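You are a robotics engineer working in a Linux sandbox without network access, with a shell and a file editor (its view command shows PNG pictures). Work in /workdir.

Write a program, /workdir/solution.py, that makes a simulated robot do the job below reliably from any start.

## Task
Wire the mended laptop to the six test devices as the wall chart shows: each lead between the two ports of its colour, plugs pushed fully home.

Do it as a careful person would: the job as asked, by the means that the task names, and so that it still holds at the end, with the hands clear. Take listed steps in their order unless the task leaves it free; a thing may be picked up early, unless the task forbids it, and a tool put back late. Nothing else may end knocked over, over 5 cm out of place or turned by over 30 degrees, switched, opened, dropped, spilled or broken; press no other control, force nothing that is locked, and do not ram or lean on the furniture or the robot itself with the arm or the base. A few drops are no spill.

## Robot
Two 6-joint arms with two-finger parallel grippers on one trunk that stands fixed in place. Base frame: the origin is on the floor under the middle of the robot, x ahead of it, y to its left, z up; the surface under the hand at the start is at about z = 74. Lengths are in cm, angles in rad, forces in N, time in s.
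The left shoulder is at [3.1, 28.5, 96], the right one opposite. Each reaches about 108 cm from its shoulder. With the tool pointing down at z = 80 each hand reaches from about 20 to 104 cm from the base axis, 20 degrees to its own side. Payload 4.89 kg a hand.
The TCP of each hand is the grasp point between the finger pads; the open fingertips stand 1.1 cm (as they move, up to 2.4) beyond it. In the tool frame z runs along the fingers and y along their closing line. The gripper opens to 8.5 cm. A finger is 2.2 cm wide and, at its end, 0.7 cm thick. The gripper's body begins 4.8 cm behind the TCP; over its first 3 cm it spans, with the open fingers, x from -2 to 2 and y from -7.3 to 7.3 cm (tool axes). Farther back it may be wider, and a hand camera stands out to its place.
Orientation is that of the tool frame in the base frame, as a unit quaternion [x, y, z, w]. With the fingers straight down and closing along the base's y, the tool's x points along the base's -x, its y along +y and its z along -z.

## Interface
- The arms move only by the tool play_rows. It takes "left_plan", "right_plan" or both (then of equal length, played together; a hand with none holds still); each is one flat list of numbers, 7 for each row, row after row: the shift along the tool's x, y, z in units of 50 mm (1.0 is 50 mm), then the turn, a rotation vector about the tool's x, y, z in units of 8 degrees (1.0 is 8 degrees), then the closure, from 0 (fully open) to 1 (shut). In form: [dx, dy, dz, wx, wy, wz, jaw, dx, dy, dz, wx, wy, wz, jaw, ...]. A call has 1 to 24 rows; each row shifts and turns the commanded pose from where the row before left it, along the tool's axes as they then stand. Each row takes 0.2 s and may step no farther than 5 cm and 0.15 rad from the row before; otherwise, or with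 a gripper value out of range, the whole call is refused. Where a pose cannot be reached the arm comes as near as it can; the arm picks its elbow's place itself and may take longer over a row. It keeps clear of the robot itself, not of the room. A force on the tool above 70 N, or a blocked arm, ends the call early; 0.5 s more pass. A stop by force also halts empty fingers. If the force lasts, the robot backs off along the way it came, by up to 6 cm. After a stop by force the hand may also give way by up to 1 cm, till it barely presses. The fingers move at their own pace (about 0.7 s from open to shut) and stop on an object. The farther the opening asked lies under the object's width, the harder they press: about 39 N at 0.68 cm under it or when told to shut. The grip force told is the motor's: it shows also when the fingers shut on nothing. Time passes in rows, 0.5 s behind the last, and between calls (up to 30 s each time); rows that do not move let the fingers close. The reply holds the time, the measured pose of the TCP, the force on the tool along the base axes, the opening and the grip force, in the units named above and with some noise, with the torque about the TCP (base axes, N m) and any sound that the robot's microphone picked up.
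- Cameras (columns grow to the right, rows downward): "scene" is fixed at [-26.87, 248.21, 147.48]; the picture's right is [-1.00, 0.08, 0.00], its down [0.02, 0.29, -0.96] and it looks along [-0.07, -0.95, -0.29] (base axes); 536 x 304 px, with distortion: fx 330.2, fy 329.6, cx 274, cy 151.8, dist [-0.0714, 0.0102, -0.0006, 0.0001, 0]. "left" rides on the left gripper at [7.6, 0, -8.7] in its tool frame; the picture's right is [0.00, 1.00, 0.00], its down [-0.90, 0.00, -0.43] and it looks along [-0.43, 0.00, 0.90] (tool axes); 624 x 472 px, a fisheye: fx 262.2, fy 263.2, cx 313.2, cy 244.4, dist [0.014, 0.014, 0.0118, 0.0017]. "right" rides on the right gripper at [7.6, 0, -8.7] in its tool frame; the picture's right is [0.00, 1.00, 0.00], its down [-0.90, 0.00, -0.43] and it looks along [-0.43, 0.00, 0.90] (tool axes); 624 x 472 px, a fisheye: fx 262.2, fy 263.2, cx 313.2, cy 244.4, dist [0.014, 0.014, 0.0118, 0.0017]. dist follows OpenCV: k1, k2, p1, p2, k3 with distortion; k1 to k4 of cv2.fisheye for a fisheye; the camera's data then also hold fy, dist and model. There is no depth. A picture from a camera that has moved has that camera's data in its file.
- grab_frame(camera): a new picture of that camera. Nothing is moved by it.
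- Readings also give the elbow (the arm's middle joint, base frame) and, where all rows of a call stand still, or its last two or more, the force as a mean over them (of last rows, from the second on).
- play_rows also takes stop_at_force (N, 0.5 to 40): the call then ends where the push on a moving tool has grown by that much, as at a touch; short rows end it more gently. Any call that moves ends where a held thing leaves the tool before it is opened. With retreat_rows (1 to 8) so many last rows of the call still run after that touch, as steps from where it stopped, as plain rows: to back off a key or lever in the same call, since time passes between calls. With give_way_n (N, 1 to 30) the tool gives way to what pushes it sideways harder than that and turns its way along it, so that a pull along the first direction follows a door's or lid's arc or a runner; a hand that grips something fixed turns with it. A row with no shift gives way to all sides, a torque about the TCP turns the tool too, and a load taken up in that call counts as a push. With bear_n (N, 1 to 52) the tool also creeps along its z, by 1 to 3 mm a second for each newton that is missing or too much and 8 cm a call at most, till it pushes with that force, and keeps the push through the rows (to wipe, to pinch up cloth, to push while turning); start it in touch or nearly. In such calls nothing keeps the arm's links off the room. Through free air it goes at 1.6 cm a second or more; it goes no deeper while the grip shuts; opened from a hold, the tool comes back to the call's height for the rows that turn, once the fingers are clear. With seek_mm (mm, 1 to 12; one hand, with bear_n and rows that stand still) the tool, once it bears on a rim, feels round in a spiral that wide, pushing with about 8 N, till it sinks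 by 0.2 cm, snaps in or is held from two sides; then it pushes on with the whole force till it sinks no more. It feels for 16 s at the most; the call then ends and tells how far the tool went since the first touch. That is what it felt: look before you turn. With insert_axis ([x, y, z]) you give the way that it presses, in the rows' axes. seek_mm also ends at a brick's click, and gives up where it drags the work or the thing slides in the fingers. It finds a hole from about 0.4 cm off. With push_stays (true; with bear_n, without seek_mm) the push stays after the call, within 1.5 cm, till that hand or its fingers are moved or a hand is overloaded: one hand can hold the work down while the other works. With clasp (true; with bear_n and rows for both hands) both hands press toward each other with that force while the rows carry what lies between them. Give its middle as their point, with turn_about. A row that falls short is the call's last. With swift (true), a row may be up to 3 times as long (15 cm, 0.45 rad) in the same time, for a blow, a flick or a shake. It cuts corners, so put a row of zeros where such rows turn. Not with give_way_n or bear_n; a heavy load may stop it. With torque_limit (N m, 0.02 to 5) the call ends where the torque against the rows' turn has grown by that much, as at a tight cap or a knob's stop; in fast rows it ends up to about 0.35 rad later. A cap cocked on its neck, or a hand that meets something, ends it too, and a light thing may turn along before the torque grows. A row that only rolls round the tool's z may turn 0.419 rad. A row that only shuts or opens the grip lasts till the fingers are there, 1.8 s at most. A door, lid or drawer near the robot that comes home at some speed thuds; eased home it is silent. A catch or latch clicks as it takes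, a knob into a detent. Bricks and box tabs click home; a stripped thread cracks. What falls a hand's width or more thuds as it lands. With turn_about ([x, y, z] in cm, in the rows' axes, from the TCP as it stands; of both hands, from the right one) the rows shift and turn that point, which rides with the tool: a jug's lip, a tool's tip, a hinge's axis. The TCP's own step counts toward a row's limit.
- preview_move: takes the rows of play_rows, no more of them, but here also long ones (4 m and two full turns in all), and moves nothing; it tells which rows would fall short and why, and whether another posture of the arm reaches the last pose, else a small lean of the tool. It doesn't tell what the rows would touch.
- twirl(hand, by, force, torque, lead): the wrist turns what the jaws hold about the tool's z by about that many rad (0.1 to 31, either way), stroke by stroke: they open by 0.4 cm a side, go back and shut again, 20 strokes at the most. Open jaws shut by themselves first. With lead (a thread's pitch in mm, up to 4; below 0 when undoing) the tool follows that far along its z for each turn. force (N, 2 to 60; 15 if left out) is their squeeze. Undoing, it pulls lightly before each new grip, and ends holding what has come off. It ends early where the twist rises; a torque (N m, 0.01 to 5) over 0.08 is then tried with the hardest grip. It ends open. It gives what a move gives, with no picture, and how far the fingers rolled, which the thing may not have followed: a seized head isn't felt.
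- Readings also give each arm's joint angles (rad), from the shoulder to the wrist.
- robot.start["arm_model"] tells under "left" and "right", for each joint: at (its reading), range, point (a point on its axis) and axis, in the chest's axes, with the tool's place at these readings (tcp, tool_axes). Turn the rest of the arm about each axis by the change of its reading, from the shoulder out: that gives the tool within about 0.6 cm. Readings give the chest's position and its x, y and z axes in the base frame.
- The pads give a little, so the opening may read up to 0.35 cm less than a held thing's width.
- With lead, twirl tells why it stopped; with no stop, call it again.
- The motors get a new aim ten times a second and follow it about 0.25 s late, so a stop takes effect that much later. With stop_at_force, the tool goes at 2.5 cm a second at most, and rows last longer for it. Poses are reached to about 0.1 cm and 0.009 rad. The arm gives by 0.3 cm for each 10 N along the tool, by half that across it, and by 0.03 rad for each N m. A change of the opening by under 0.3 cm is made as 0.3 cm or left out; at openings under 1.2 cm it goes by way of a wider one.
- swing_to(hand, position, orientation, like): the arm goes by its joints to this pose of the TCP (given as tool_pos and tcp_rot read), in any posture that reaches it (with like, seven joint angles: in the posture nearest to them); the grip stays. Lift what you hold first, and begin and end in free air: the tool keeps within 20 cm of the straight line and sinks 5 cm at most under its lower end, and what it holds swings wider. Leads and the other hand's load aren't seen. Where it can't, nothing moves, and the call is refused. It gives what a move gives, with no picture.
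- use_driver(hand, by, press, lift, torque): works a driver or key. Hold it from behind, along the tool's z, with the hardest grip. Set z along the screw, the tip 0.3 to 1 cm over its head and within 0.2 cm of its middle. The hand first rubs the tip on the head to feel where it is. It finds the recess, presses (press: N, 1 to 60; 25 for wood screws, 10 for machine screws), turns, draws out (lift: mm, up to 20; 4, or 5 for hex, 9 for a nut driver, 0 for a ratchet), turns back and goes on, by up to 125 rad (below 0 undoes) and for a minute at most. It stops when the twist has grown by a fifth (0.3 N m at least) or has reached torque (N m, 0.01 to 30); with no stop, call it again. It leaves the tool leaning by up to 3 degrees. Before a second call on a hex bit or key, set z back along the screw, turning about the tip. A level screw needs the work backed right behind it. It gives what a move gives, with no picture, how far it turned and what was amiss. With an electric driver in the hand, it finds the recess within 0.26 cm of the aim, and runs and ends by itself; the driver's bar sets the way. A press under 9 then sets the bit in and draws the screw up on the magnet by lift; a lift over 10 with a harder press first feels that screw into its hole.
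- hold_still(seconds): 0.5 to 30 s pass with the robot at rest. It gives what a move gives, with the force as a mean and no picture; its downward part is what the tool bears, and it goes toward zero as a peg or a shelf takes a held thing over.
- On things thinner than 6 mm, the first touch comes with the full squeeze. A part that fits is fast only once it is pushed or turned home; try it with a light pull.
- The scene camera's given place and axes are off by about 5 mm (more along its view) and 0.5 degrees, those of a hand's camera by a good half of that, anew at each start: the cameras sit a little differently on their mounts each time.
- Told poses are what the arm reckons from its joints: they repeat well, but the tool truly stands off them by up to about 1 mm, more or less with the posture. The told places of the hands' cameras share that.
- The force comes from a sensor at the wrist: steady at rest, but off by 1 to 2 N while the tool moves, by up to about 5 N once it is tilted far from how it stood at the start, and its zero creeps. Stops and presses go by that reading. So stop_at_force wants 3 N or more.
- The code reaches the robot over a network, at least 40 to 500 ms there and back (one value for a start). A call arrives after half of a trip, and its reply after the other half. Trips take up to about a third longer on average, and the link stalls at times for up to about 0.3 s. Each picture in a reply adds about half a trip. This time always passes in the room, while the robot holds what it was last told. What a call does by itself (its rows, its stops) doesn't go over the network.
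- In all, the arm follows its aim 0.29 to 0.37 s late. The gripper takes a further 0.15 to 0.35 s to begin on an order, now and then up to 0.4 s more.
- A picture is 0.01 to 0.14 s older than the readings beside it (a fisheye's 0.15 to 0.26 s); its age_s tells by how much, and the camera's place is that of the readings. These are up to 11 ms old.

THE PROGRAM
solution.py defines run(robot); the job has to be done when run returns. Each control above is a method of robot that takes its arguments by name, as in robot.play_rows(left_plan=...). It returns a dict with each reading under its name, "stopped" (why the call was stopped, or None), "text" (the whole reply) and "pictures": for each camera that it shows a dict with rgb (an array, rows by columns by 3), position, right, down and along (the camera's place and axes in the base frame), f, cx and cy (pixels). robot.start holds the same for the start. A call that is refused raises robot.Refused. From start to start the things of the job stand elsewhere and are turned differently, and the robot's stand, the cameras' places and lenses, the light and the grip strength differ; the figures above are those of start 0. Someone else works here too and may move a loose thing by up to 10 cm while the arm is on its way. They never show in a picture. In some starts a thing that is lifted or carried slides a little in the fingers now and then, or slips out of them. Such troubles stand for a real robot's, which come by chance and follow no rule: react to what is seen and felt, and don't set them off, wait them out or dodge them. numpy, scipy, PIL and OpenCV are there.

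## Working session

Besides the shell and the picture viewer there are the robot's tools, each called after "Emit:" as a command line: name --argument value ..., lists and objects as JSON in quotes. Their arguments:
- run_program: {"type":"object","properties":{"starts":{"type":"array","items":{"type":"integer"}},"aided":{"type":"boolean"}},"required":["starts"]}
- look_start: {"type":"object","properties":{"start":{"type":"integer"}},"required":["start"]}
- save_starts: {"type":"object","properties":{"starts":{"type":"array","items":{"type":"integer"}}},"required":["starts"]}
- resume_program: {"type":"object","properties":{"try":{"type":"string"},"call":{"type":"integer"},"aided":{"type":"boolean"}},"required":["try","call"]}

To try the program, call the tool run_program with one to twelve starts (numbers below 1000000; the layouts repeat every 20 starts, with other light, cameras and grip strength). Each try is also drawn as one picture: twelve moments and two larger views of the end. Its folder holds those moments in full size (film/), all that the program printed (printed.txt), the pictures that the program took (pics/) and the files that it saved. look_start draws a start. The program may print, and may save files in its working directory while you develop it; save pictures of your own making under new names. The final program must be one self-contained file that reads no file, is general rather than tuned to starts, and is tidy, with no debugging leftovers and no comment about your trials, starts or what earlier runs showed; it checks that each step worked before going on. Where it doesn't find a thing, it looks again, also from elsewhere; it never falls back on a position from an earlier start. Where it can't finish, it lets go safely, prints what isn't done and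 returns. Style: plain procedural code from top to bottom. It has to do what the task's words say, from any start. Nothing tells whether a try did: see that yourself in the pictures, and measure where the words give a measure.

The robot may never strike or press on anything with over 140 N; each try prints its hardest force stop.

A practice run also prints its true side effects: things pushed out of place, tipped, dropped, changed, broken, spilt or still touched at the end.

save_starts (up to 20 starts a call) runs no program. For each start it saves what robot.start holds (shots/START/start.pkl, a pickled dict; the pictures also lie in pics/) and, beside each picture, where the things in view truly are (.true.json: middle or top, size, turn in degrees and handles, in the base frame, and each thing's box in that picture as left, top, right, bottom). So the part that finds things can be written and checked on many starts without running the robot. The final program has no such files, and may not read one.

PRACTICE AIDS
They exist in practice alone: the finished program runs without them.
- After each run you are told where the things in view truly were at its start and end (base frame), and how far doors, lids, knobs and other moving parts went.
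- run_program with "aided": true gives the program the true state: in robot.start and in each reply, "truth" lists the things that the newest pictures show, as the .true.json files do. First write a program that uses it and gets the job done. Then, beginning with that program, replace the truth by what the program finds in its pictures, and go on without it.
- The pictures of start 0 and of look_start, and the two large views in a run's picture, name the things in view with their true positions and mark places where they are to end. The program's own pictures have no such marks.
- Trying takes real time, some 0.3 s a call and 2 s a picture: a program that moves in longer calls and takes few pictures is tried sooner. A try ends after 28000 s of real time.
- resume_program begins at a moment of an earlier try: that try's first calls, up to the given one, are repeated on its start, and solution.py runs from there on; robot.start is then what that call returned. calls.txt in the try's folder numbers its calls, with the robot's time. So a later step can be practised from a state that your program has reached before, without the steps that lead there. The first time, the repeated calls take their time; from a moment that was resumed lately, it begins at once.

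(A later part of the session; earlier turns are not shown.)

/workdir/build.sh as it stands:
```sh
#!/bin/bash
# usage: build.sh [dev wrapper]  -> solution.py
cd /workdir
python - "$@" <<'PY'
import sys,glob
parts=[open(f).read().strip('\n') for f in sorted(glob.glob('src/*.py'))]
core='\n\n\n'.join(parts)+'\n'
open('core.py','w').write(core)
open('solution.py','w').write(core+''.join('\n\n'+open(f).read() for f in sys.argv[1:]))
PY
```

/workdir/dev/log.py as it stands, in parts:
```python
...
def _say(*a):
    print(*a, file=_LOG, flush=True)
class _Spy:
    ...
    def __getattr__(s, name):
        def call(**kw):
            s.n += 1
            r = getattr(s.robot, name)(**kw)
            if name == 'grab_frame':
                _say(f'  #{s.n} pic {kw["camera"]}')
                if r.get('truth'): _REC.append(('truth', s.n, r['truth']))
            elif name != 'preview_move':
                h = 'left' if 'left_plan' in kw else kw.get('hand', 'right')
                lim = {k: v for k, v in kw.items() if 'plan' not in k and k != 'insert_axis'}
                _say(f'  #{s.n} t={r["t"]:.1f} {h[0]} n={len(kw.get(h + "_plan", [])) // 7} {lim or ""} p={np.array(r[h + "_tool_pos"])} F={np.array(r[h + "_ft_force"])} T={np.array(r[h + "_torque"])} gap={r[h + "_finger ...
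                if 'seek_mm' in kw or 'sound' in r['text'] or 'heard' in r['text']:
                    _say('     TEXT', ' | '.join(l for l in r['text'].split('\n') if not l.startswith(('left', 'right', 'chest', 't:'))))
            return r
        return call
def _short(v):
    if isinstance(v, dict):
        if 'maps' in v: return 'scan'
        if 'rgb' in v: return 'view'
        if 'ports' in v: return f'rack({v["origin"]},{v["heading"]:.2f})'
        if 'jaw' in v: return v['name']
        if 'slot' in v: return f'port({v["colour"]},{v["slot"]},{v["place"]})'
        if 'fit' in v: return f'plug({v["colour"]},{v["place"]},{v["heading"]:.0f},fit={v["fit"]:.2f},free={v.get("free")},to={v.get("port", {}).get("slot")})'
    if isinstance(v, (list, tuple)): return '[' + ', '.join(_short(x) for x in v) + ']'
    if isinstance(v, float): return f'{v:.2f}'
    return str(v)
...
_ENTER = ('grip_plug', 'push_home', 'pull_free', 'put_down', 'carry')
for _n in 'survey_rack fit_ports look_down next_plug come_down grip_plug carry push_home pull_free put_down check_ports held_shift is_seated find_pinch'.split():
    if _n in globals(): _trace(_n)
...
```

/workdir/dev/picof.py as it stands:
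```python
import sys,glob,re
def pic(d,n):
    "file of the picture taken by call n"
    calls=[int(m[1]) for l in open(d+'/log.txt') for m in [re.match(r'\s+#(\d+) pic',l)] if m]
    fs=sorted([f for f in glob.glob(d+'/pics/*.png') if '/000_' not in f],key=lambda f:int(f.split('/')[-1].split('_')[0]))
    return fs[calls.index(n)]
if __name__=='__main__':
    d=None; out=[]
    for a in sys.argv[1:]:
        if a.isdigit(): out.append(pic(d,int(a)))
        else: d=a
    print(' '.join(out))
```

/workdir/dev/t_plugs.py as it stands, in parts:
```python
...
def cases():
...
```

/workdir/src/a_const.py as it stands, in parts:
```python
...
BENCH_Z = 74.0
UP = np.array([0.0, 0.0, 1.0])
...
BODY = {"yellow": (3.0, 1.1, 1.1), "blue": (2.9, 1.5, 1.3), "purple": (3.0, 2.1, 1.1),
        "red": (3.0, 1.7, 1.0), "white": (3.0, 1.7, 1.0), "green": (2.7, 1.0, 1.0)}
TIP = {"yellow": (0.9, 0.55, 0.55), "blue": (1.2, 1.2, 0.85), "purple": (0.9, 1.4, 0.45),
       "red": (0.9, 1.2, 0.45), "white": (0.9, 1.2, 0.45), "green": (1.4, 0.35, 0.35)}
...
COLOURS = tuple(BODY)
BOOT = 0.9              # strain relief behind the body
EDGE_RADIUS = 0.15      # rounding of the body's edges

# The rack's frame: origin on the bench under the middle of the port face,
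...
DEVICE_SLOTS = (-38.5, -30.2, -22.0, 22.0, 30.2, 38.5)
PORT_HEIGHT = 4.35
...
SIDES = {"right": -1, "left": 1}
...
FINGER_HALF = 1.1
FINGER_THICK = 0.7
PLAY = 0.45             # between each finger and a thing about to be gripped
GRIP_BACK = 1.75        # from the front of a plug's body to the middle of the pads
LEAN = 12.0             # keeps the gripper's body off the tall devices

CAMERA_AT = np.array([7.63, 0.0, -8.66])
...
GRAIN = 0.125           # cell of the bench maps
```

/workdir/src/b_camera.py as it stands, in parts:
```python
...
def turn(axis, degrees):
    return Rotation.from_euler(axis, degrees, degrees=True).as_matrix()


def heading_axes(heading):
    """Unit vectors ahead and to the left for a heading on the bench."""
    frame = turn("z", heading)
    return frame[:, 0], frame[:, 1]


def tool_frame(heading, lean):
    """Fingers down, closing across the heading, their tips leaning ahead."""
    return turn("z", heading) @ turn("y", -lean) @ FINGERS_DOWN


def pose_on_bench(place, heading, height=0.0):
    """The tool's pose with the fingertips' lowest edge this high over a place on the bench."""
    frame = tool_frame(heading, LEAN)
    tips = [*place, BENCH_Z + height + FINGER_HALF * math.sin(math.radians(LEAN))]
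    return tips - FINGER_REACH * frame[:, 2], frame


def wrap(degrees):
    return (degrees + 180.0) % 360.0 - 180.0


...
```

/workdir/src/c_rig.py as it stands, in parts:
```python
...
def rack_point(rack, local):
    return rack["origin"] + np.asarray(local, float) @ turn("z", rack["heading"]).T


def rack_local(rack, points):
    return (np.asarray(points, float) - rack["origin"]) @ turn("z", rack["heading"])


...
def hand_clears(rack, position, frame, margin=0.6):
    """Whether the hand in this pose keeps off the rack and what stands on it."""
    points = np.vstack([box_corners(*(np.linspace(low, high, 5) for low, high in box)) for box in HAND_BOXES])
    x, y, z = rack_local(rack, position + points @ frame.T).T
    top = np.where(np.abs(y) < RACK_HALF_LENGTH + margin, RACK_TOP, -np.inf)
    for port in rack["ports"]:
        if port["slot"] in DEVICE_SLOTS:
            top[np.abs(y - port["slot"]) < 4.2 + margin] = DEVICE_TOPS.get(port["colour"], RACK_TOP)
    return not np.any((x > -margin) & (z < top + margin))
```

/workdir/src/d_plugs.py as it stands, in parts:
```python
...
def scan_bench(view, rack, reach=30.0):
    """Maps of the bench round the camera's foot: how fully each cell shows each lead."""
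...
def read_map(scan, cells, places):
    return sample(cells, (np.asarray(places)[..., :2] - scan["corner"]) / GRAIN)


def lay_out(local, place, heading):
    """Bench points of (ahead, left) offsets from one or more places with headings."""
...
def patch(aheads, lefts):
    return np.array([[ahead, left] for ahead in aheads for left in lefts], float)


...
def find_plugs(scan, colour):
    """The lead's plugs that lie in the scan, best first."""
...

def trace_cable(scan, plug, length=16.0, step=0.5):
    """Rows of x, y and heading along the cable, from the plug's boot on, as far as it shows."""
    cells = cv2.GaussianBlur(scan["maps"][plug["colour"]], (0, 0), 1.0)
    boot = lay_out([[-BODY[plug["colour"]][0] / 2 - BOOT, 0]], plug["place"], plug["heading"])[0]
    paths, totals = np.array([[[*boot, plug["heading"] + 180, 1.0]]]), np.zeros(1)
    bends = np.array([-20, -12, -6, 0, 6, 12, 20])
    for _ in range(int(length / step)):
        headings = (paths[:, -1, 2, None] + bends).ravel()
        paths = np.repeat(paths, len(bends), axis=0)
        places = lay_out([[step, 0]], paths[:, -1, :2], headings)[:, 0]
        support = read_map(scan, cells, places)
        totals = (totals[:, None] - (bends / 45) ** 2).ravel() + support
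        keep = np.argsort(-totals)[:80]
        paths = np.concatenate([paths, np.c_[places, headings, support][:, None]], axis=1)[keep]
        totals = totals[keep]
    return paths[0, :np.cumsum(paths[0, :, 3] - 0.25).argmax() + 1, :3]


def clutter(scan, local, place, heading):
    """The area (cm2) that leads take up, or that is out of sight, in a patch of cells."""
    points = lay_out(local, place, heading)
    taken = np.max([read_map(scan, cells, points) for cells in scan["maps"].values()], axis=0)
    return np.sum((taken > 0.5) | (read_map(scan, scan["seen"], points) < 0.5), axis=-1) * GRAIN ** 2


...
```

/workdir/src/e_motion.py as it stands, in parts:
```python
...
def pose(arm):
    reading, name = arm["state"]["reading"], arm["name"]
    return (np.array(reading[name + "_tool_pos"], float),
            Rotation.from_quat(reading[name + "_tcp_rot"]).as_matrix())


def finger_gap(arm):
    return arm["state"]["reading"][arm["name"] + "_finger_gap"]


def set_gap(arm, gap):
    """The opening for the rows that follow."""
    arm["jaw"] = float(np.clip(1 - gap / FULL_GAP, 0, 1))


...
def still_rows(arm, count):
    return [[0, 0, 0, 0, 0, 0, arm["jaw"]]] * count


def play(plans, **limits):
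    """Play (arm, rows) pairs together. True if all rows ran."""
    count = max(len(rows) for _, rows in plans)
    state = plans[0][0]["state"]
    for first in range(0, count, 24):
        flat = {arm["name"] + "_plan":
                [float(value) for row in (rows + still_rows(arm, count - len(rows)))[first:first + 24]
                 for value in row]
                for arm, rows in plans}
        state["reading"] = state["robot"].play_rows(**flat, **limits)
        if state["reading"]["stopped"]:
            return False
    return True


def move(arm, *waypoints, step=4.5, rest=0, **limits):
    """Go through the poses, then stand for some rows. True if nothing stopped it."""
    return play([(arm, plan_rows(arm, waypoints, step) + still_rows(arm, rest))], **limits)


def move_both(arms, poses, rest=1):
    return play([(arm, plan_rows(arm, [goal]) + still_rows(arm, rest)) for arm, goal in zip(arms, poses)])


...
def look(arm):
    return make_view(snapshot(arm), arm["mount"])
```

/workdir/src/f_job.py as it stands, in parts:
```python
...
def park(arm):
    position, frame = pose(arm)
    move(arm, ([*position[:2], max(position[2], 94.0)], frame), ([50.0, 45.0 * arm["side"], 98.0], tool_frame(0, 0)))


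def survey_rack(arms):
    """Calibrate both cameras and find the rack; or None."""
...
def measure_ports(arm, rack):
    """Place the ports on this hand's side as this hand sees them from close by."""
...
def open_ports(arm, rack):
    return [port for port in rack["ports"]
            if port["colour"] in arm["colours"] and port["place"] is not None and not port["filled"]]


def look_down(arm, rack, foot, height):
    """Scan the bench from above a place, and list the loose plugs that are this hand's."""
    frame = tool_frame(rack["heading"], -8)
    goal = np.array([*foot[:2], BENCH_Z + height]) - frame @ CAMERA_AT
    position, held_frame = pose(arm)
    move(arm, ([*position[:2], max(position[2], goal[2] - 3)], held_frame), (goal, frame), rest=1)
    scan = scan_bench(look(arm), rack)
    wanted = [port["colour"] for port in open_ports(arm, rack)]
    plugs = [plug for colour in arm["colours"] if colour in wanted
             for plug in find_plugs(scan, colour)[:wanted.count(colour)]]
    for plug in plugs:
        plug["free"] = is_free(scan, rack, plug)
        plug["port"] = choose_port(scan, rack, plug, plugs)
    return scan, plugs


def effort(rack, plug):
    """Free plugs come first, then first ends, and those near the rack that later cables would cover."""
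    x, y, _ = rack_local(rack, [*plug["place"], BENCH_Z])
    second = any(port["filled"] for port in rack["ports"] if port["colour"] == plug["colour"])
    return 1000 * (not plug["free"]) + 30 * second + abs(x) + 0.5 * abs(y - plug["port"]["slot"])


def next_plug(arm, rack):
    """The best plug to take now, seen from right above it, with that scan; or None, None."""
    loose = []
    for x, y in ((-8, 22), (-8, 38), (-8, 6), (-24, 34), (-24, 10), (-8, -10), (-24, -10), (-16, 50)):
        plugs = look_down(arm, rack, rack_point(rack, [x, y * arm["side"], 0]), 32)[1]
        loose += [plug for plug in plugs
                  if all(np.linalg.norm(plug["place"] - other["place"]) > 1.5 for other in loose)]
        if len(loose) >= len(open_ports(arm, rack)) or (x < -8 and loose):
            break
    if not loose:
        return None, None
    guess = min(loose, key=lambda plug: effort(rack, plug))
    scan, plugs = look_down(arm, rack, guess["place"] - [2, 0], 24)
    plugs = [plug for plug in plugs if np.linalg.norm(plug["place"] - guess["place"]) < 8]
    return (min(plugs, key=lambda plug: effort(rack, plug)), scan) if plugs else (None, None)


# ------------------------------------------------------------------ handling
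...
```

View /workdir/v/m.png

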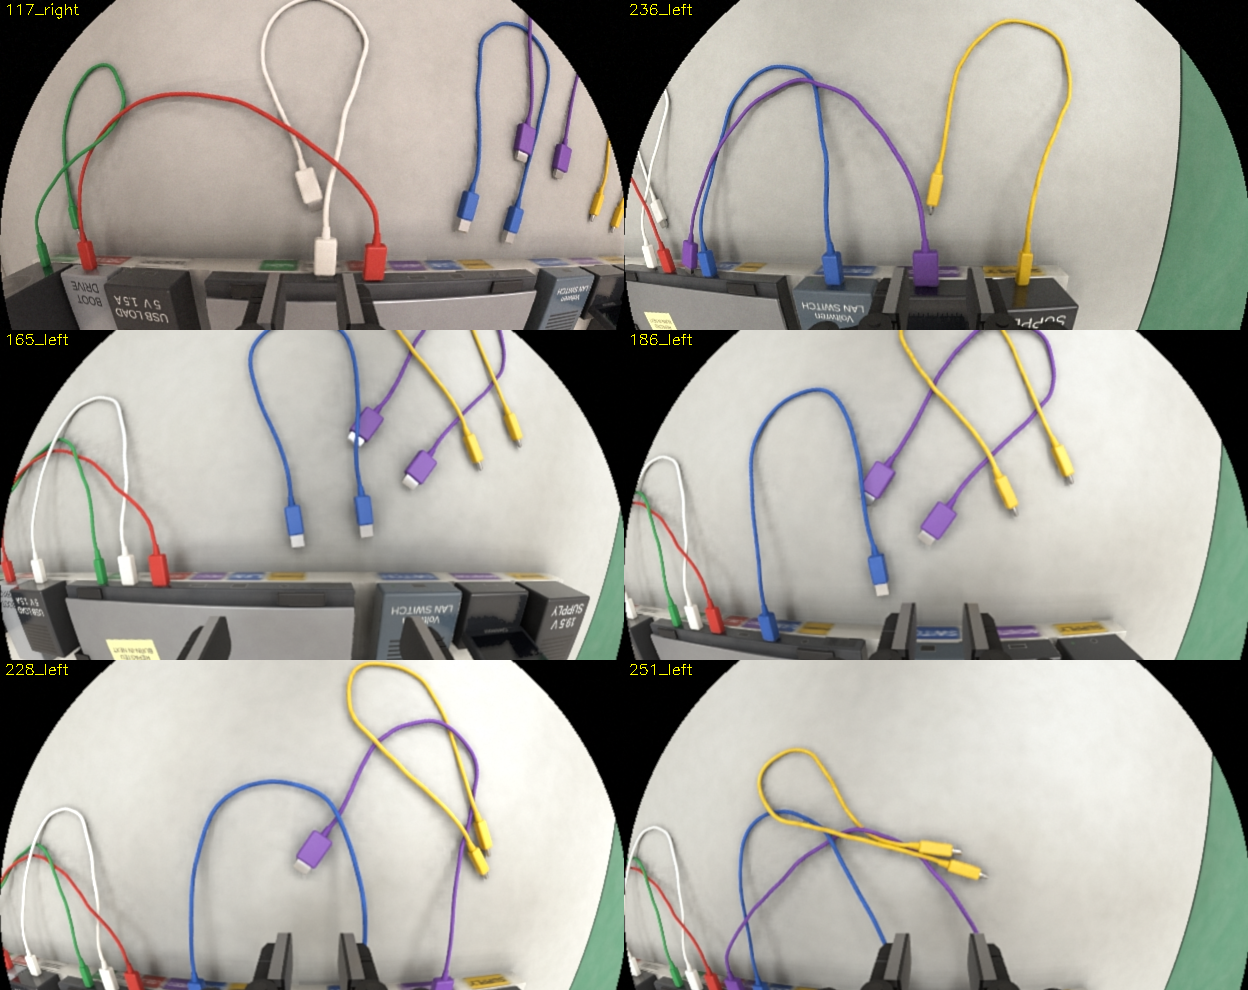

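```bash
cd /workdir
python - <<'EOF'
s=open('src/a_const.py').read()
s=s.replace("EDGE_RADIUS = 0.15      # rounding of the body's edges\n","CABLE = 0.4             # its thickness\nCABLE_LENGTH = 42.0\n")
open('src/a_const.py','w').write(s)

s=open('src/b_camera.py').read()
s=s.replace('''def pose_on_bench(place, heading, height=0.0):
    """The tool's pose with the fingertips' lowest edge this high over a place on the bench."""
    frame = tool_frame(heading, LEAN)
    tips = [*place, BENCH_Z + height + FINGER_HALF * math.sin(math.radians(LEAN))]
''','''def pose_on_bench(place, heading, lean):
    """The tool's pose with the fingertips just touching the bench at a place."""
    frame = tool_frame(heading, lean)
    tips = [*place, BENCH_Z + FINGER_HALF * math.sin(math.radians(lean))]
''')
open('src/b_camera.py','w').write(s)

s=open('src/c_rig.py').read()
s=s.replace('''    return not np.any((x > -margin) & (z < top + margin))
''','''    hits = (x > -margin) & (z < top + margin)
    for port in rack["ports"]:
        if port["filled"]:
            hits |= (x > -5.0) & (np.abs(y - port["slot"]) < 1.5) & (z < PORT_HEIGHT + 1.0)
    return not hits.any()
''')
open('src/c_rig.py','w').write(s)

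s=open('src/d_plugs.py').read()
s=s[:s.index('def clutter(')]
s+='''def other_leads(scan, colour, points):
    """How fully the points show any lead but this one."""
    return np.max([read_map(scan, cells, points) for other, cells in scan["maps"].items() if other != colour], axis=0)


def fingers_fit(scan, place, heading, width):
    """Whether the bench is bare where the fingers come down on either side of a thing so wide."""
    lefts = np.arange(width / 2 + 0.35, width / 2 + PLAY + FINGER_THICK + 0.25, GRAIN)
    room = patch(np.arange(-FINGER_HALF - 0.2, FINGER_HALF + 0.21, GRAIN), np.r_[-lefts, lefts])
    points = lay_out(room, place, heading)
    taken = np.max([read_map(scan, cells, points) for cells in scan["maps"].values()], axis=0)
    return np.sum((taken > 0.5) | (read_map(scan, scan["seen"], points) < 0.5)) * GRAIN ** 2 < 0.1


def grip_place(plug):
    return lay_out([[BODY[plug["colour"]][0] / 2 - GRIP_BACK, 0]], plug["place"], plug["heading"])[0]


def is_free(scan, rack, plug):
    """Whether the hand can come down on the plug, and no other lead crosses it."""
    place, heading = grip_place(plug), plug["heading"]
    length, width, _ = BODY[plug["colour"]]
    top = patch(np.arange(-length / 2 - BOOT, length / 2 - 0.2, GRAIN),
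                np.arange(0.15 - width / 2, width / 2 - 0.1, GRAIN))
    crossed = np.sum(other_leads(scan, plug["colour"], lay_out(top, plug["place"], heading)) > 0.5) * GRAIN ** 2
    return (crossed < 0.15 and abs(heading) < WRIST_RANGE and fingers_fit(scan, place, heading, width)
            and hand_clears(rack, *pose_on_bench(place, heading, LEAN)))


def leads_on_top(scan, plug):
    """The colours of the leads that lie across this end's half of the cable."""
    path = plug["cable"][:, :2]
    points = np.linspace(path[:-1], path[1:], 4).reshape(-1, 2)
    return {colour for colour, cells in scan["maps"].items()
            if colour != plug["colour"] and np.sum(read_map(scan, cells, points) > 0.6) > 1}


def choose_port(rack, plug, plugs):
    """The open port for this end of the lead that leaves the cable uncrossed."""
    ports = [port for port in rack["ports"] if port["colour"] == plug["colour"] and not port["filled"]]
    ports.sort(key=lambda port: port["slot"])
    twins = [other for other in plugs if other["colour"] == plug["colour"] and other is not plug]
    if len(ports) == 1 or not twins:
        aside = rack_local(rack, [*plug["place"], BENCH_Z])[1]
        return min(ports, key=lambda port: abs(port["slot"] - aside))
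    own, other = plug["cable"], twins[0]["cable"]
    last = min(len(own), len(other), 29) - 1
    twin_is_left = (other[last, :2] - own[last, :2]) @ heading_axes(plug["heading"])[1][:2] > 0
    return ports[0] if twin_is_left else ports[1]


def seated_twin(rack, colour):
    return next((port for port in rack["ports"] if port["colour"] == colour and port["filled"]), None)


def cable_course(rack, port):
    """Roughly where the cable will hang once this port is filled (bench points)."""
    twin = seated_twin(rack, port["colour"])
    if twin is None:
        local = patch(np.arange(-18, 0), [port["slot"]])
    else:
        middle, half = (port["slot"] + twin["slot"]) / 2, (port["slot"] - twin["slot"]) / 2
        angles = np.linspace(0, math.pi, 40)
        local = np.c_[-(26 - 0.6 * abs(half)) * np.sin(angles) ** 0.7, middle + half * np.cos(angles)]
    return lay_out(local, rack["origin"], rack["heading"])


def find_pinch(scan, rack, plug):
    """The nearest place behind the plug where its cable can be pinched, with the hand's heading; or None."""
    for x, y, heading in plug["cable"][3:-2]:
        place, heading = np.array([x, y]), wrap(2 * heading) / 2
        under = other_leads(scan, plug["colour"], lay_out(patch(np.linspace(-1.5, 1.5, 13), [0]), place, heading))
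        if (under.max() < 0.5 and fingers_fit(scan, place, heading, CABLE)
                and hand_clears(rack, *pose_on_bench(place, heading, 0))):
            return place, heading
    return None


def plan_pull(scan, rack, plug, pinch):
    """The shift of the pinched cable that trails its plug to the barest spot, and the plug's turn."""
    taken = (np.max(list(scan["maps"].values()), axis=0) > 0.5).astype(np.uint8)
    own = np.vstack([lay_out([[2.0, 0]], plug["place"], plug["heading"]), plug["cable"][:28, :2]])
    moving = cv2.polylines(np.zeros_like(taken), [np.int32((own - scan["corner"]) / GRAIN)], False, 1, 20)
    taken[(moving > 0) & (scan["maps"][plug["colour"]] > 0.3)] = 0
    room = cv2.distanceTransform(np.uint8((taken == 0) & (scan["seen"] > 0)), cv2.DIST_L2, 3) * GRAIN

    link = plug["place"] - pinch
    span, bearing = np.linalg.norm(link), math.degrees(math.atan2(link[1], link[0]))
    twin = seated_twin(rack, plug["colour"])
    options = []
    for swerve in range(-80, 81, 20):
        for distance in (4, 6, 8, 10, 13):
            shift = -distance * heading_axes(bearing + swerve)[0][:2]
            lag = 2 * math.atan(math.tan(math.radians(swerve) / 2) * math.exp(-distance / span))
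            swing = swerve - math.degrees(lag)
            place = pinch + shift + span * heading_axes(bearing + swing)[0][:2]
            depth, aside, _ = rack_local(rack, [*place, BENCH_Z])
            cost = (-3 * min(read_map(scan, room, place[None])[0], 4.0) + 0.15 * distance
                    + abs(wrap(bearing + swing)) / 40 + max(0.0, 11 + depth) + max(0.0, abs(aside) - 46))
            if twin is not None:
                slack = CABLE_LENGTH - span - np.linalg.norm(pinch + shift - twin["place"][:2])
                cost += 2 * max(0.0, -slack)
            options.append((cost + 2 * max(0.0, 36 - (pinch + shift)[0]), swing, *shift))
    _, swing, *shift = min(options)
    return np.array(shift), swing
'''
s=s.replace("def trace_cable(scan, plug, length=16.0, step=0.5):","def trace_cable(scan, plug, length=22.0, step=0.5):")
open('src/d_plugs.py','w').write(s)
s=open('src/a_const.py').read()
s=s.replace("LEAN = 12.0 ","WRIST_RANGE = 130.0     # of the hand's heading\nLEAN = 12.0 ")
open('src/a_const.py','w').write(s)

s=open('src/e_motion.py').read()
s=s.replace('''        if state["reading"]["stopped"]:
''','''        state["snaps"] += "snap" in str(state["reading"].get("heard", ""))
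        if state["reading"]["stopped"]:
''')
s=s.replace('''def move_both(''','''def nudge(arm, shift, rows=1, rest=0, **limits):
    """Shift the aim of the hand, whatever load it bears."""
    row = [*(pose(arm)[1].T @ shift / rows / 5.0), 0, 0, 0, arm["jaw"]]
    return play([(arm, [row] * rows + still_rows(arm, rest))], **limits)


def move_both(''')
s=s.replace('''def set_gap(''','''def tool_force(arm):
    return np.array(arm["state"]["reading"][arm["name"] + "_ft_force"], float)


def set_gap(''')
open('src/e_motion.py','w').write(s)

s=open('src/f_job.py').read()
s=s[:s.index('def look_down(')]
s+='''def look_down(arm, rack, foot, height):
    """Scan the bench from above a place, and list the loose plugs on it."""
    frame = tool_frame(rack["heading"], -8)
    goal = np.array([*foot[:2], BENCH_Z + height]) - frame @ CAMERA_AT
    position, held_frame = pose(arm)
    move(arm, ([*position[:2], max(position[2], 88.0)], held_frame), (goal, frame), rest=1)
    scan = scan_bench(look(arm), rack)
    wanted = [port["colour"] for port in rack["ports"] if not port["filled"]]
    plugs = [plug for colour in set(wanted) for plug in find_plugs(scan, colour)[:wanted.count(colour)]]
    for plug in plugs:
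        plug["cable"] = trace_cable(scan, plug)
    for plug in plugs:
        plug["free"] = is_free(scan, rack, plug)
        plug["under"] = leads_on_top(scan, plug) & set(wanted)
        plug["port"] = choose_port(rack, plug, plugs)
        plug["range"] = np.linalg.norm(plug["place"] - scan["foot"])
    return scan, plugs


def list_plugs(arm, rack):
    """The loose plugs round this hand's side of the bench, each as seen from nearest."""
    plugs = []
    for x, y in ((-8, 15), (-8, 36), (-25, 34), (-25, 10), (-8, -8), (-25, -12), (-16, 50)):
        plugs += look_down(arm, rack, rack_point(rack, [x, y * arm["side"], 0]), 34)[1]
        plugs.sort(key=lambda plug: plug["range"])
        plugs = [plug for i, plug in enumerate(plugs)
                 if all(np.linalg.norm(plug["place"] - other["place"]) > 1.2 for other in plugs[:i])]
        own = [plug for plug in plugs if plug["colour"] in arm["colours"]]
        if len(own) >= len(open_ports(arm, rack)) or (own and x < -8):
            break
    return plugs


def effort(rack, plug, plugs):
    """Low for a free plug of an uppermost lead whose cable, once it hangs, covers no other plug."""
    course = cable_course(rack, plug["port"])
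    covers = sum(np.linalg.norm(course - other["place"], axis=1).min() < 3.0 for other in plugs if other is not plug)
    under = any(other["under"] for other in plugs if other["colour"] == plug["colour"])
    x, y, _ = rack_local(rack, [*plug["place"], BENCH_Z])
    return 400 * (not plug["free"]) + 200 * under + 40 * covers + abs(x) + 0.5 * abs(y - plug["port"]["slot"])


def look_closely(arm, rack, guess):
    """The plug as seen from right above it, with that scan; or None, None."""
    foot = guess["place"] + [-2.0, 0.0]
    for _ in range(2):
        scan, plugs = look_down(arm, rack, foot, 24)
        plugs = [plug for plug in plugs if plug["colour"] == guess["colour"]]
        if not plugs:
            break
        plug = min(plugs, key=lambda plug: np.linalg.norm(plug["place"] - guess["place"]))
        if plug["range"] < 4.5:
            return plug, scan
        foot = plug["place"] + [-2.0, 0.0]
    return None, None


# ------------------------------------------------------------------ handling

def come_down(arm, place, heading, lean, gap):
    """Lower the fingers round a place until they touch. How high over the bench that is."""
    goal, frame = pose_on_bench(place, heading, lean)
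    set_gap(arm, gap)
    move(arm, ([*goal[:2], pose(arm)[0][2]], frame), (goal + 1.8 * UP, frame), rest=1)
    if move(arm, (goal + 0.5 * UP, frame), step=0.5, stop_at_force=5):
        move(arm, (goal - 0.4 * UP, frame), step=0.1, stop_at_force=3.5)
    return pose(arm)[0][2] - goal[2]


def shut(arm):
    set_gap(arm, 0)
    play([(arm, still_rows(arm, 2))])
    return finger_gap(arm)


def let_go(arm):
    """Open a little, back off along the fingers, and rise."""
    set_gap(arm, finger_gap(arm) + 2 * PLAY)
    play([(arm, still_rows(arm, 2))])
    position, frame = pose(arm)
    clear = position - 3.0 * frame[:, 2]
    move(arm, (clear, frame), (clear + 5.0 * UP, frame))


def pull_free(arm, rack, scan, plug):
    """Pinch the plug's cable and trail the plug to a bare spot."""
    pinch = find_pinch(scan, rack, plug)
    if pinch is None:
        return
    place, heading = pinch
    shift, swing = plan_pull(scan, rack, plug, place)
    if come_down(arm, place, heading, 0, CABLE + 2 * PLAY) < 0.25 and 0.1 < shut(arm) < CABLE + 0.2:
        position, frame = pose(arm)
        goal, turned = position + [*shift, 0], turn("z", swing) @ frame
        move(arm, (position + 0.6 * UP, frame), (goal + 0.6 * UP, turned), step=2.0, stop_at_force=7)
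    let_go(arm)


def grip_plug(arm, plug):
    """Grip a plug where it lies. Its tip's place and its axis in the tool frame; or None."""
    length, width, height = BODY[plug["colour"]]
    landing = come_down(arm, grip_place(plug), plug["heading"], LEAN, width + 2 * PLAY)
    if landing > 0.25 or abs(shut(arm) - width) > 0.25:
        return None
    position, frame = pose(arm)
    ahead = np.cross(frame[:, 1], UP)
    tip = np.array([*plug["place"], BENCH_Z + landing + height / 2]) + (length / 2 + TIP[plug["colour"]][0]) * ahead
    return {"tip": frame.T @ (tip - position) * [1, 0, 1], "axis": frame.T @ ahead}


def pose_at_port(rack, port, held, distance):
    """The tool's pose with the held plug's tip this far before the port."""
    frame = tool_frame(rack["heading"], LEAN)
    return port["place"] - distance * heading_axes(rack["heading"])[0] - frame @ held["tip"], frame


def tip_offset(arm, rack, port, held):
    """Where the held plug's tip is from the port's mouth, along the rack's axes."""
    position, frame = pose(arm)
    return (position + frame @ held["tip"] - port["place"]) @ turn("z", rack["heading"])


def carry(arm, rack, port, held):
    """Bring the held plug before its port, low and well out from the rack. True if nothing caught."""
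    position, frame = pose(arm)
    x, y, z = rack_local(rack, position)
    staging, level = pose_at_port(rack, port, held, 7.0)
    out = rack_point(rack, [min(x, rack_local(rack, staging)[0]), y, z + 4.0])
    return move(arm, (position + 2.0 * UP, frame), (out, frame), (staging + 1.0 * UP, level),
                pose_at_port(rack, port, held, 1.8), step=2.0, stop_at_force=8)


def push_home(arm, rack, port, held):
    axes = turn("z", rack["heading"])
    for distance in (1.2, 0.75, 0.35):
        nudge(arm, axes @ ([-distance, 0, 0] - tip_offset(arm, rack, port, held)), rest=1)
        _say('   tip', tip_offset(arm, rack, port, held))
    look(arm)
    snaps, resting = arm["state"]["snaps"], tool_force(arm)
    for _ in range(30):
        nudge(arm, 0.12 * axes[:, 0])
        off, push = tip_offset(arm, rack, port, held), tool_force(arm) - resting
        _say('   tip', off, push, arm["state"]["reading"].get("heard"))
        if arm["state"]["snaps"] > snaps or push[0] < -36 or off[0] > TIP[port["colour"]][0] + 0.45:
            break
    look(arm)
    nudge(arm, push[0] / 40 * axes[:, 0])
    return arm["state"]["snaps"] > snaps or off[0] > TIP[port["colour"]][0] - 0.3


def take_plug(arm, rack, plug):
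    held = grip_plug(arm, plug)
    if held is not None:
        look(arm)
        if carry(arm, rack, plug["port"], held):
            plug["port"]["filled"] = push_home(arm, rack, plug["port"], held)
    let_go(arm)


def wire_side(arm, rack, patient):
    """Seat this hand's plugs; if patient, only while one lies free and uppermost."""
    for _ in range(12):
        if not open_ports(arm, rack):
            break
        plugs = list_plugs(arm, rack)
        own = [plug for plug in plugs if plug["colour"] in arm["colours"]]
        if not own:
            break
        guess = min(own, key=lambda plug: effort(rack, plug, plugs))
        _say('  efforts', [(p['colour'], p['place'], round(effort(rack, p, plugs))) for p in own])
        if patient and effort(rack, guess, plugs) >= 200:
            break
        plug, scan = look_closely(arm, rack, guess)
        if plug is not None and plug["free"]:
            take_plug(arm, rack, plug)
        elif plug is not None:
            pull_free(arm, rack, scan, plug)
    park(arm)


def run(robot):
    state = {"robot": robot, "reading": robot.start, "snaps": 0}
    arms = [{"name": name, "side": side, "state": state, "jaw": 0.0, "mount": None} for name, side in SIDES.items()]
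    rack = survey_rack(arms)
    if rack is None:
        print("Not done: the rack of devices was not found.")
        return
    for arm in arms:
        arm["colours"] = [port["colour"] for port in rack["ports"]
                          if port["slot"] in DEVICE_SLOTS and port["slot"] * arm["side"] > 0]
        park(arm)
    for arm in arms:
        measure_ports(arm, rack)
        park(arm)
    for patient in (True, False):
        for arm in arms:
            if open_ports(arm, rack):
                wire_side(arm, rack, patient)
'''
open('src/f_job.py','w').write(s)
s=open('dev/log.py').read()
s=s.replace("look_down next_plug","look_closely plan_pull").replace("""{r["stopped"] or ""}')""","""{(r["stopped"] or "").replace("the force on the tool changed by as much as was asked","FORCE").split("; the commanded")[0]}')""")
s=s.replace("if 'seek_mm' in kw or 'sound' in r['text'] or 'heard' in r['text']:","if 'heard' in r['text']:").replace("""_say('     TEXT', ' | '.join(l for l in r['text'].split('\\n') if not l.startswith(('left', 'right', 'chest', 't:'))))""","""_say('     HEARD', [l for l in r['text'].split('\\n') if 'heard' in l], repr(r.get('heard')))""")
s=s.replace("""free={v.get("free")},""","""free={v.get("free")},under={v.get("under") or ""},""")
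open('dev/log.py','w').write(s)
EOF
./build.sh dev/log.py; cat > /tmp/t3.py <<'EOF'
import sys; sys.path.insert(0,'/workdir/dev')
from t_plugs import *
for name,v,rack,tr in cases()[:24]:
    sc=scan_bench(v,rack); P=[p for c in COLOURS for p in find_plugs(sc,c)]
    out=[]
    for p in P:
        p['cable']=trace_cable(sc,p)
    for p in P:
        p['port']=choose_port(rack,p,P); cable_course(rack,p['port'])
        if np.linalg.norm(p['place']-sc['foot'])>18: continue
        u=leads_on_top(sc,p)
        if u: out.append((p['colour'],'under',u))
        if not is_free(sc,rack,p):
            pi=find_pinch(sc,rack,p); out.append((p['colour'],pi and (round(float(np.linalg.norm(pi[0]-p['place'])),1),[np.round(x,1).tolist() for x in plan_pull(sc,rack,p,pi[0])])))
    if out: print(name,out)
EOF
python /tmp/t3.py
```

```text
top1right1 [('red', 'under', {'white'}), ('red', (3.9, [[-3.2, 5.1], -45.9])), ('red', 'under', {'white'}), ('red', (11.8, [[-5.4, -8.4], 32.1]))]
top1left0 [('purple', 'under', {'yellow'})]
top1left1 [('yellow', (9.4, [[-3.0, 9.5], -37.5])), ('purple', 'under', {'yellow'})]
top2right0 [('green', 'under', {'red'}), ('green', (3.7, [[-5.0, 3.3], -15.9]))]
top2right1 [('green', 'under', {'red'}), ('green', (3.7, [[-5.0, 3.3], -15.9]))]
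top2left0 [('purple', (3.9, [[-3.9, -4.6], 45.9]))]
top2left1 [('purple', (3.9, [[-5.2, -2.9], 31.1]))]
top5right0 [('green', (6.7, [[-7.5, -6.6], 15.4]))]
top5right1 [('red', 'under', {'green'})]
top5left0 [('purple', 'under', {'yellow'}), ('purple', 'under', {'yellow'}), ('purple', (3.9, [[0.5, 6.0], -45.9]))]
top5left1 [('yellow', 'under', {'purple'}), ('purple', 'under', {'yellow'}), ('purple', 'under', {'yellow'}), ('purple', (3.9, [[-1.0, 3.9], -25.1]))]
top12right0 [('green', 'under', {'red'})]
top12left1 [('purple', (3.9, [[-6.0, -0.6], 15.7]))]
top14left0 [('purple', 'under', {'blue'}), ('purple', (9.9, [[-8.9, 9.5], -54.7]))]
top14left1 [('purple', 'under', {'blue'}), ('purple', (9.4, [[-6.5, 7.6], -47.8]))]
top16right1 [('blue', 'under', {'purple'}), ('red', 'under', {'white'}), ('red', (3.9, [[-3.2, 2.4], -25.1]))]
top16left0 [('blue', 'under', {'purple'}), ('blue', 'under', {'purple'})]
```

```bash
cd /workdir && python - <<'EOF'
s=open('src/e_motion.py').read()
s=s.replace('''"snap" in str(state["reading"].get("heard", ""))''','''"snap" in state["reading"]["text"]''')
open('src/e_motion.py','w').write(s)
EOF
./build.sh dev/log.py
```

```text
(no output)
```

Emit:
run_program --starts '[1,2,5,8,14,16]'

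```text
start 1: the program ran to its end; ended at 632 s after 417 calls; force stops 0; side effects: none; picture: runs/009_start1/film.png
truly, at the start (base frame, cm): yellow lead middle [42.0, 21.8, 74.4]; yellow plug middle [54.1, 16.8, 74.5], turned -99.0 degrees; yellow plug middle [54.9, 23.3, 74.5], turned -98.0 degrees; blue lead middle [55.1, -1.7, 74.3]; blue plug middle [68.3, -2.3, 74.6], turned -78.0 degrees; blue plug middle [66.9, 4.2, 74.6], turned -78.0 degrees; purple lead middle [50.1, 18.0, 74.3]; purple plug middle [61.8, 12.4, 74.5], turned -101.0 degrees; purple plug middle [63.1, 18.8, 74.5], turned -101.0 degrees; red lead middle [44.0, -14.8, 74.3]; red plug middle [56.4, -10.6, 74.5], turned -86.0 degrees; red plug middle [56.8, -17.2, 74.5], turned -86.0 degrees; white lead middle [52.9, -14.5, 74.7]; white plug middle [65.5, -11.9, 74.5], turned -92.0 degrees; white plug middle [65.3, -18.5, 74.5], turned -92.0 degrees; green lead middle [52.4, -33.4, 74.3]
truly, at the end (base frame, cm): yellow lead middle [61.5, 18.7, 76.4]; yellow plug middle [71.6, 6.0, 78.4], turned -90.0 degrees; yellow plug middle [71.6, 34.4, 78.3], turned -88.0 degrees; blue lead middle [59.7, 9.9, 75.9]; blue plug middle [71.9, 2.0, 78.3], turned -90.0 degrees; blue plug middle [72.0, 18.0, 78.3], turned -90.0 degrees; purple lead middle [61.6, 13.8, 76.3]; purple plug middle [71.7, -2.0, 78.3], turned -91.0 degrees; purple plug middle [71.7, 26.2, 78.3], turned -90.0 degrees; red lead middle [61.0, -19.8, 76.3]; red plug middle [71.7, -6.0, 78.3], turned -90.0 degrees; white lead middle [59.7, -19.6, 76.2]; white plug middle [71.7, -10.0, 78.3], turned -88.0 degrees; green lead middle [61.2, -27.9, 76.3]; green plug middle [72.0, -14.0, 78.3], turned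 -90.0 degrees; green plug middle [71.9, -42.5, 78.3], turned -90.0 degrees

start 2: the program ran to its end; ended at 701 s after 466 calls; force stops 0; side effects: none; picture: runs/009_start2/film.png
truly, at the start (base frame, cm): yellow lead middle [59.0, 22.7, 74.3]; yellow plug middle [70.6, 16.9, 74.5], turned -102.0 degrees; yellow plug middle [72.0, 23.3, 74.5], turned -102.0 degrees; blue lead middle [60.5, -0.3, 74.3]; blue plug middle [72.5, -5.7, 74.6], turned -100.0 degrees; blue plug middle [73.7, 0.8, 74.6], turned -100.0 degrees; purple lead middle [52.8, 6.5, 74.4]; purple plug middle [64.7, 1.2, 74.5], turned -100.0 degrees; purple plug middle [65.8, 7.7, 74.5], turned -99.0 degrees; red lead middle [60.6, -37.3, 74.3]; red plug middle [73.2, -34.0, 74.5], turned -93.0 degrees; red plug middle [72.8, -40.6, 74.5], turned -93.0 degrees; white lead middle [58.0, -20.9, 74.3]; white plug middle [69.5, -14.9, 74.5], turned -77.0 degrees; white plug middle [71.0, -21.3, 74.5], turned -77.0 degrees; green lead middle [51.6, -40.3, 74.3]
truly, at the end (base frame, cm): yellow lead middle [66.1, 10.2, 76.4]; yellow plug middle [76.6, -4.0, 78.3], turned -90.0 degrees; yellow plug middle [76.7, 24.5, 78.3], turned -90.0 degrees; blue lead middle [64.7, -0.2, 75.9]; blue plug middle [76.9, -8.0, 78.3], turned -91.0 degrees; blue plug middle [77.0, 8.0, 78.3], turned -90.0 degrees; purple lead middle [65.8, 2.3, 76.3]; purple plug middle [76.2, -11.8, 78.4], turned -96.0 degrees; purple plug middle [76.7, 16.2, 78.3], turned -90.0 degrees; red lead middle [66.0, -29.0, 76.5]; red plug middle [76.6, -16.2, 78.3], turned -85.0 degrees; red plug middle [76.6, -44.1, 78.3], turned -94.0 degrees; white lead middle [64.6, -27.6, 75.9]; white plug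 middle [76.6, -20.0, 78.2], turned -89.0 degrees; white plug middle [76.6, -36.0, 78.4], turned -90.0 degrees; green lead middle [66.2, -38.2, 76.3]

start 5: the program ran to its end; ended at 734 s after 490 calls; force stops 0; side effects: none; picture: runs/009_start5/film.png
truly, at the start (base frame, cm): yellow lead middle [57.0, 11.7, 74.4]; yellow plug middle [69.7, 15.0, 74.6], turned -62.0 degrees; yellow plug middle [66.3, 20.5, 74.6], turned -62.0 degrees; blue lead middle [65.1, -2.1, 74.5]; blue plug middle [78.1, -3.3, 74.6], turned -81.0 degrees; blue plug middle [77.1, 3.3, 74.6], turned -81.0 degrees; purple lead middle [60.2, 13.3, 74.4]; purple plug middle [68.7, 3.4, 74.5], turned -124.0 degrees; purple plug middle [72.4, 8.9, 74.5], turned -125.0 degrees; red lead middle [62.5, -36.4, 74.3]; red plug middle [72.7, -28.3, 74.5], turned -66.0 degrees; red plug middle [75.4, -34.3, 74.5], turned -66.0 degrees; white lead middle [59.0, -12.9, 74.3]; white plug middle [71.9, -14.8, 74.5], turned -113.0 degrees; white plug middle [69.3, -20.9, 74.5], turned -113.0 degrees; green lead middle [53.7, -42.6, 74.4]
truly, at the end (base frame, cm): yellow lead middle [71.0, 9.8, 76.5]; yellow plug middle [81.6, -3.9, 78.3], turned -93.0 degrees; yellow plug middle [81.7, 24.4, 78.3], turned -87.0 degrees; blue lead middle [69.8, -0.3, 76.1]; blue plug middle [82.0, -8.0, 78.3], turned -90.0 degrees; blue plug middle [82.0, 8.0, 78.3], turned -90.0 degrees; purple lead middle [70.8, 2.3, 76.5]; purple plug middle [81.2, -11.9, 78.5], turned -92.0 degrees; purple plug middle [81.6, 16.2, 78.3], turned -89.0 degrees; red lead middle [71.0, -30.2, 76.3]; red plug middle [81.7, -16.0, 78.3], turned -89.0 degrees; red plug middle [81.6, -44.1, 78.2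], turned -94.0 degrees; white lead middle [69.6, -27.7, 75.8]; white plug middle [81.6, -20.0, 78.3], turned -90.0 degrees; white plug middle [81.7, -36.0, 78.3], turned -91.0 degrees; green lead middle [71.3, -38.3, 76.4]

start 8: the program ran to its end; ended at 916 s after 516 calls; force stops 0; side effects: none; picture: runs/009_start8/film.png
truly, at the start (base frame, cm): yellow lead middle [50.6, 22.0, 74.4]; yellow plug middle [63.4, 19.9, 74.5], turned -85.0 degrees; yellow plug middle [62.8, 26.5, 74.5], turned -85.0 degrees; blue lead middle [56.2, 7.0, 74.4]; blue plug middle [68.7, 3.3, 74.6], turned -92.0 degrees; blue plug middle [69.3, 9.7, 74.6], turned -89.0 degrees; purple lead middle [59.5, 20.5, 74.3]; purple plug middle [72.4, 19.0, 74.5], turned -82.0 degrees; purple plug middle [71.5, 25.5, 74.5], turned -82.0 degrees; red lead middle [55.7, -22.0, 74.3]; red plug middle [68.3, -18.9, 74.5], turned -90.0 degrees; red plug middle [68.1, -25.4, 74.5], turned -93.0 degrees; white lead middle [58.3, -2.3, 74.4]; white plug middle [70.7, -4.2, 74.5], turned -117.0 degrees; white plug middle [68.9, -10.8, 74.5], turned -114.0 degrees; green lead middle [54.6, -35.8, 74.4]
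truly, at the end (base frame, cm): yellow lead middle [66.2, 25.2, 76.0]; yellow plug middle [76.7, 11.1, 78.3], turned -92.0 degrees; yellow plug middle [76.7, 39.5, 78.3], turned -89.0 degrees; blue lead middle [66.1, 10.9, 75.8]; blue plug middle [76.9, 7.0, 78.3], turned -89.0 degrees; blue plug middle [77.0, 23.0, 78.3], turned -89.0 degrees; purple lead middle [66.4, 16.4, 76.1]; purple plug middle [76.7, 3.0, 78.3], turned -90.0 degrees; purple plug middle [76.6, 31.1, 78.2], turned -87.0 degrees; red lead middle [66.7, -12.8, 76.0]; red plug middle [76.5, -0.9, 78.2], turned -94.0 degrees; white lead middle [67.8, -7.0, 76.1]; white plug middle [76.6, -4.9, 78.3], turned -94.0 degrees; white plug middle [76.7, -20.9, 78.3], turned -93.0 degrees; green lead middle [66.0, -1.6, 77.1]; green plug middle [74.2, -6.5, 74.7], turned 34.0 degrees

start 14: the program ran to its end; ended at 673 s after 453 calls; force stops 0; side effects: none; picture: runs/009_start14/film.png
truly, at the start (base frame, cm): yellow lead middle [53.8, 30.8, 74.3]; yellow plug middle [66.8, 31.7, 74.5], turned -72.0 degrees; yellow plug middle [64.7, 37.9, 74.5], turned -72.0 degrees; blue lead middle [60.0, 12.0, 74.5]; blue plug middle [71.3, 9.6, 74.6], turned -108.0 degrees; blue plug middle [73.3, 15.9, 74.6], turned -108.0 degrees; purple lead middle [53.4, 14.7, 74.3]; purple plug middle [66.0, 17.6, 74.5], turned -62.0 degrees; purple plug middle [63.0, 23.5, 74.5], turned -62.0 degrees; red lead middle [59.5, -19.5, 74.3]; red plug middle [71.9, -17.3, 74.5], turned -92.0 degrees; red plug middle [72.1, -23.6, 74.5], turned -95.0 degrees; white lead middle [58.6, -7.0, 74.3]; white plug middle [72.2, -5.4, 74.5], turned -87.0 degrees; white plug middle [69.8, -11.8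, 74.5], turned -99.0 degrees; green lead middle [58.6, -39.0, 74.3]
truly, at the end (base frame, cm): yellow lead middle [66.1, 25.2, 76.1]; yellow plug middle [76.7, 11.0, 78.3], turned -91.0 degrees; yellow plug middle [76.6, 39.4, 78.3], turned -88.0 degrees; blue lead middle [65.4, 12.1, 75.9]; blue plug middle [77.0, 7.0, 78.3], turned -91.0 degrees; blue plug middle [77.0, 23.0, 78.3], turned -90.0 degrees; purple lead middle [66.3, 16.7, 76.5]; purple plug middle [76.7, 3.0, 78.3], turned -90.0 degrees; purple plug middle [76.7, 31.2, 78.3], turned -90.0 degrees; red lead middle [66.2, -15.1, 76.2]; red plug middle [76.7, -1.0, 78.3], turned -90.0 degrees; white lead middle [64.6, -12.9, 75.9]; white plug middle [76.7, -5.0, 78.3], turned -90.0 degrees; white plug middle [76.7, -21.0, 78.3], turned -90.0 degrees; green lead middle [66.2, -23.3, 76.3]; green plug middle [77.0, -9.0, 78.3], turned -90.0 degrees

start 16: the program ran to its end; ended at 567 s after 443 calls; force stops 0; side effects: none; picture: runs/009_start16/film.png
truly, at the start (base frame, cm): yellow lead middle [55.9, 31.2, 74.3]; yellow plug middle [68.8, 30.0, 74.5], turned -81.0 degrees; yellow plug middle [67.8, 36.5, 74.5], turned -81.0 degrees; blue lead middle [50.0, 8.2, 74.3]; blue plug middle [60.7, 0.6, 74.6], turned -110.0 degrees; blue plug middle [63.1, 6.7, 74.6], turned -110.0 degrees; purple lead middle [48.8, 12.6, 74.4]; purple plug middle [61.7, 11.5, 74.6], turned -81.0 degrees; purple plug middle [60.7, 18.1, 74.5], turned -82.0 degrees; red lead middle [45.5, -16.1, 74.3]; red plug middle [57.9, -12.3, 74.5], turned -88.0 degrees; red plug middle [58.2, -18.9, 74.5], turned -87.0 degrees; white lead middle [52.9, -11.1, 74.3]; white plug middle [64.3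, -4.7, 74.5], turned -78.0 degrees; white plug middle [65.6, -11.1, 74.5], turned -78.0 degrees; green lead middle [46.5, -35.4, 74.3]
truly, at the end (base frame, cm): yellow lead middle [61.1, 20.2, 76.3]; yellow plug middle [71.7, 6.0, 78.3], turned -90.0 degrees; yellow plug middle [71.6, 34.5, 78.3], turned -89.0 degrees; blue lead middle [59.7, 9.8, 75.9]; blue plug middle [72.0, 2.0, 78.3], turned -91.0 degrees; blue plug middle [72.0, 18.0, 78.3], turned -90.0 degrees; purple lead middle [61.2, 12.2, 76.2]; purple plug middle [71.7, -2.0, 78.4], turned -91.0 degrees; purple plug middle [71.7, 26.2, 78.3], turned -90.0 degrees; red lead middle [45.5, -16.1, 74.3]; red plug middle [57.9, -12.2, 74.5], turned -86.0 degrees; red plug middle [58.2, -18.9, 74.5], turned -88.0 degrees; white lead middle [59.7, -18.8, 76.2]; white plug middle [71.7, -10.0, 78.3], turned -90.0 degrees; white plug middle [71.7, -26.0, 78.3], turned -91.0 degrees; green lead middle [61.2, -28.3, 76.2]
```

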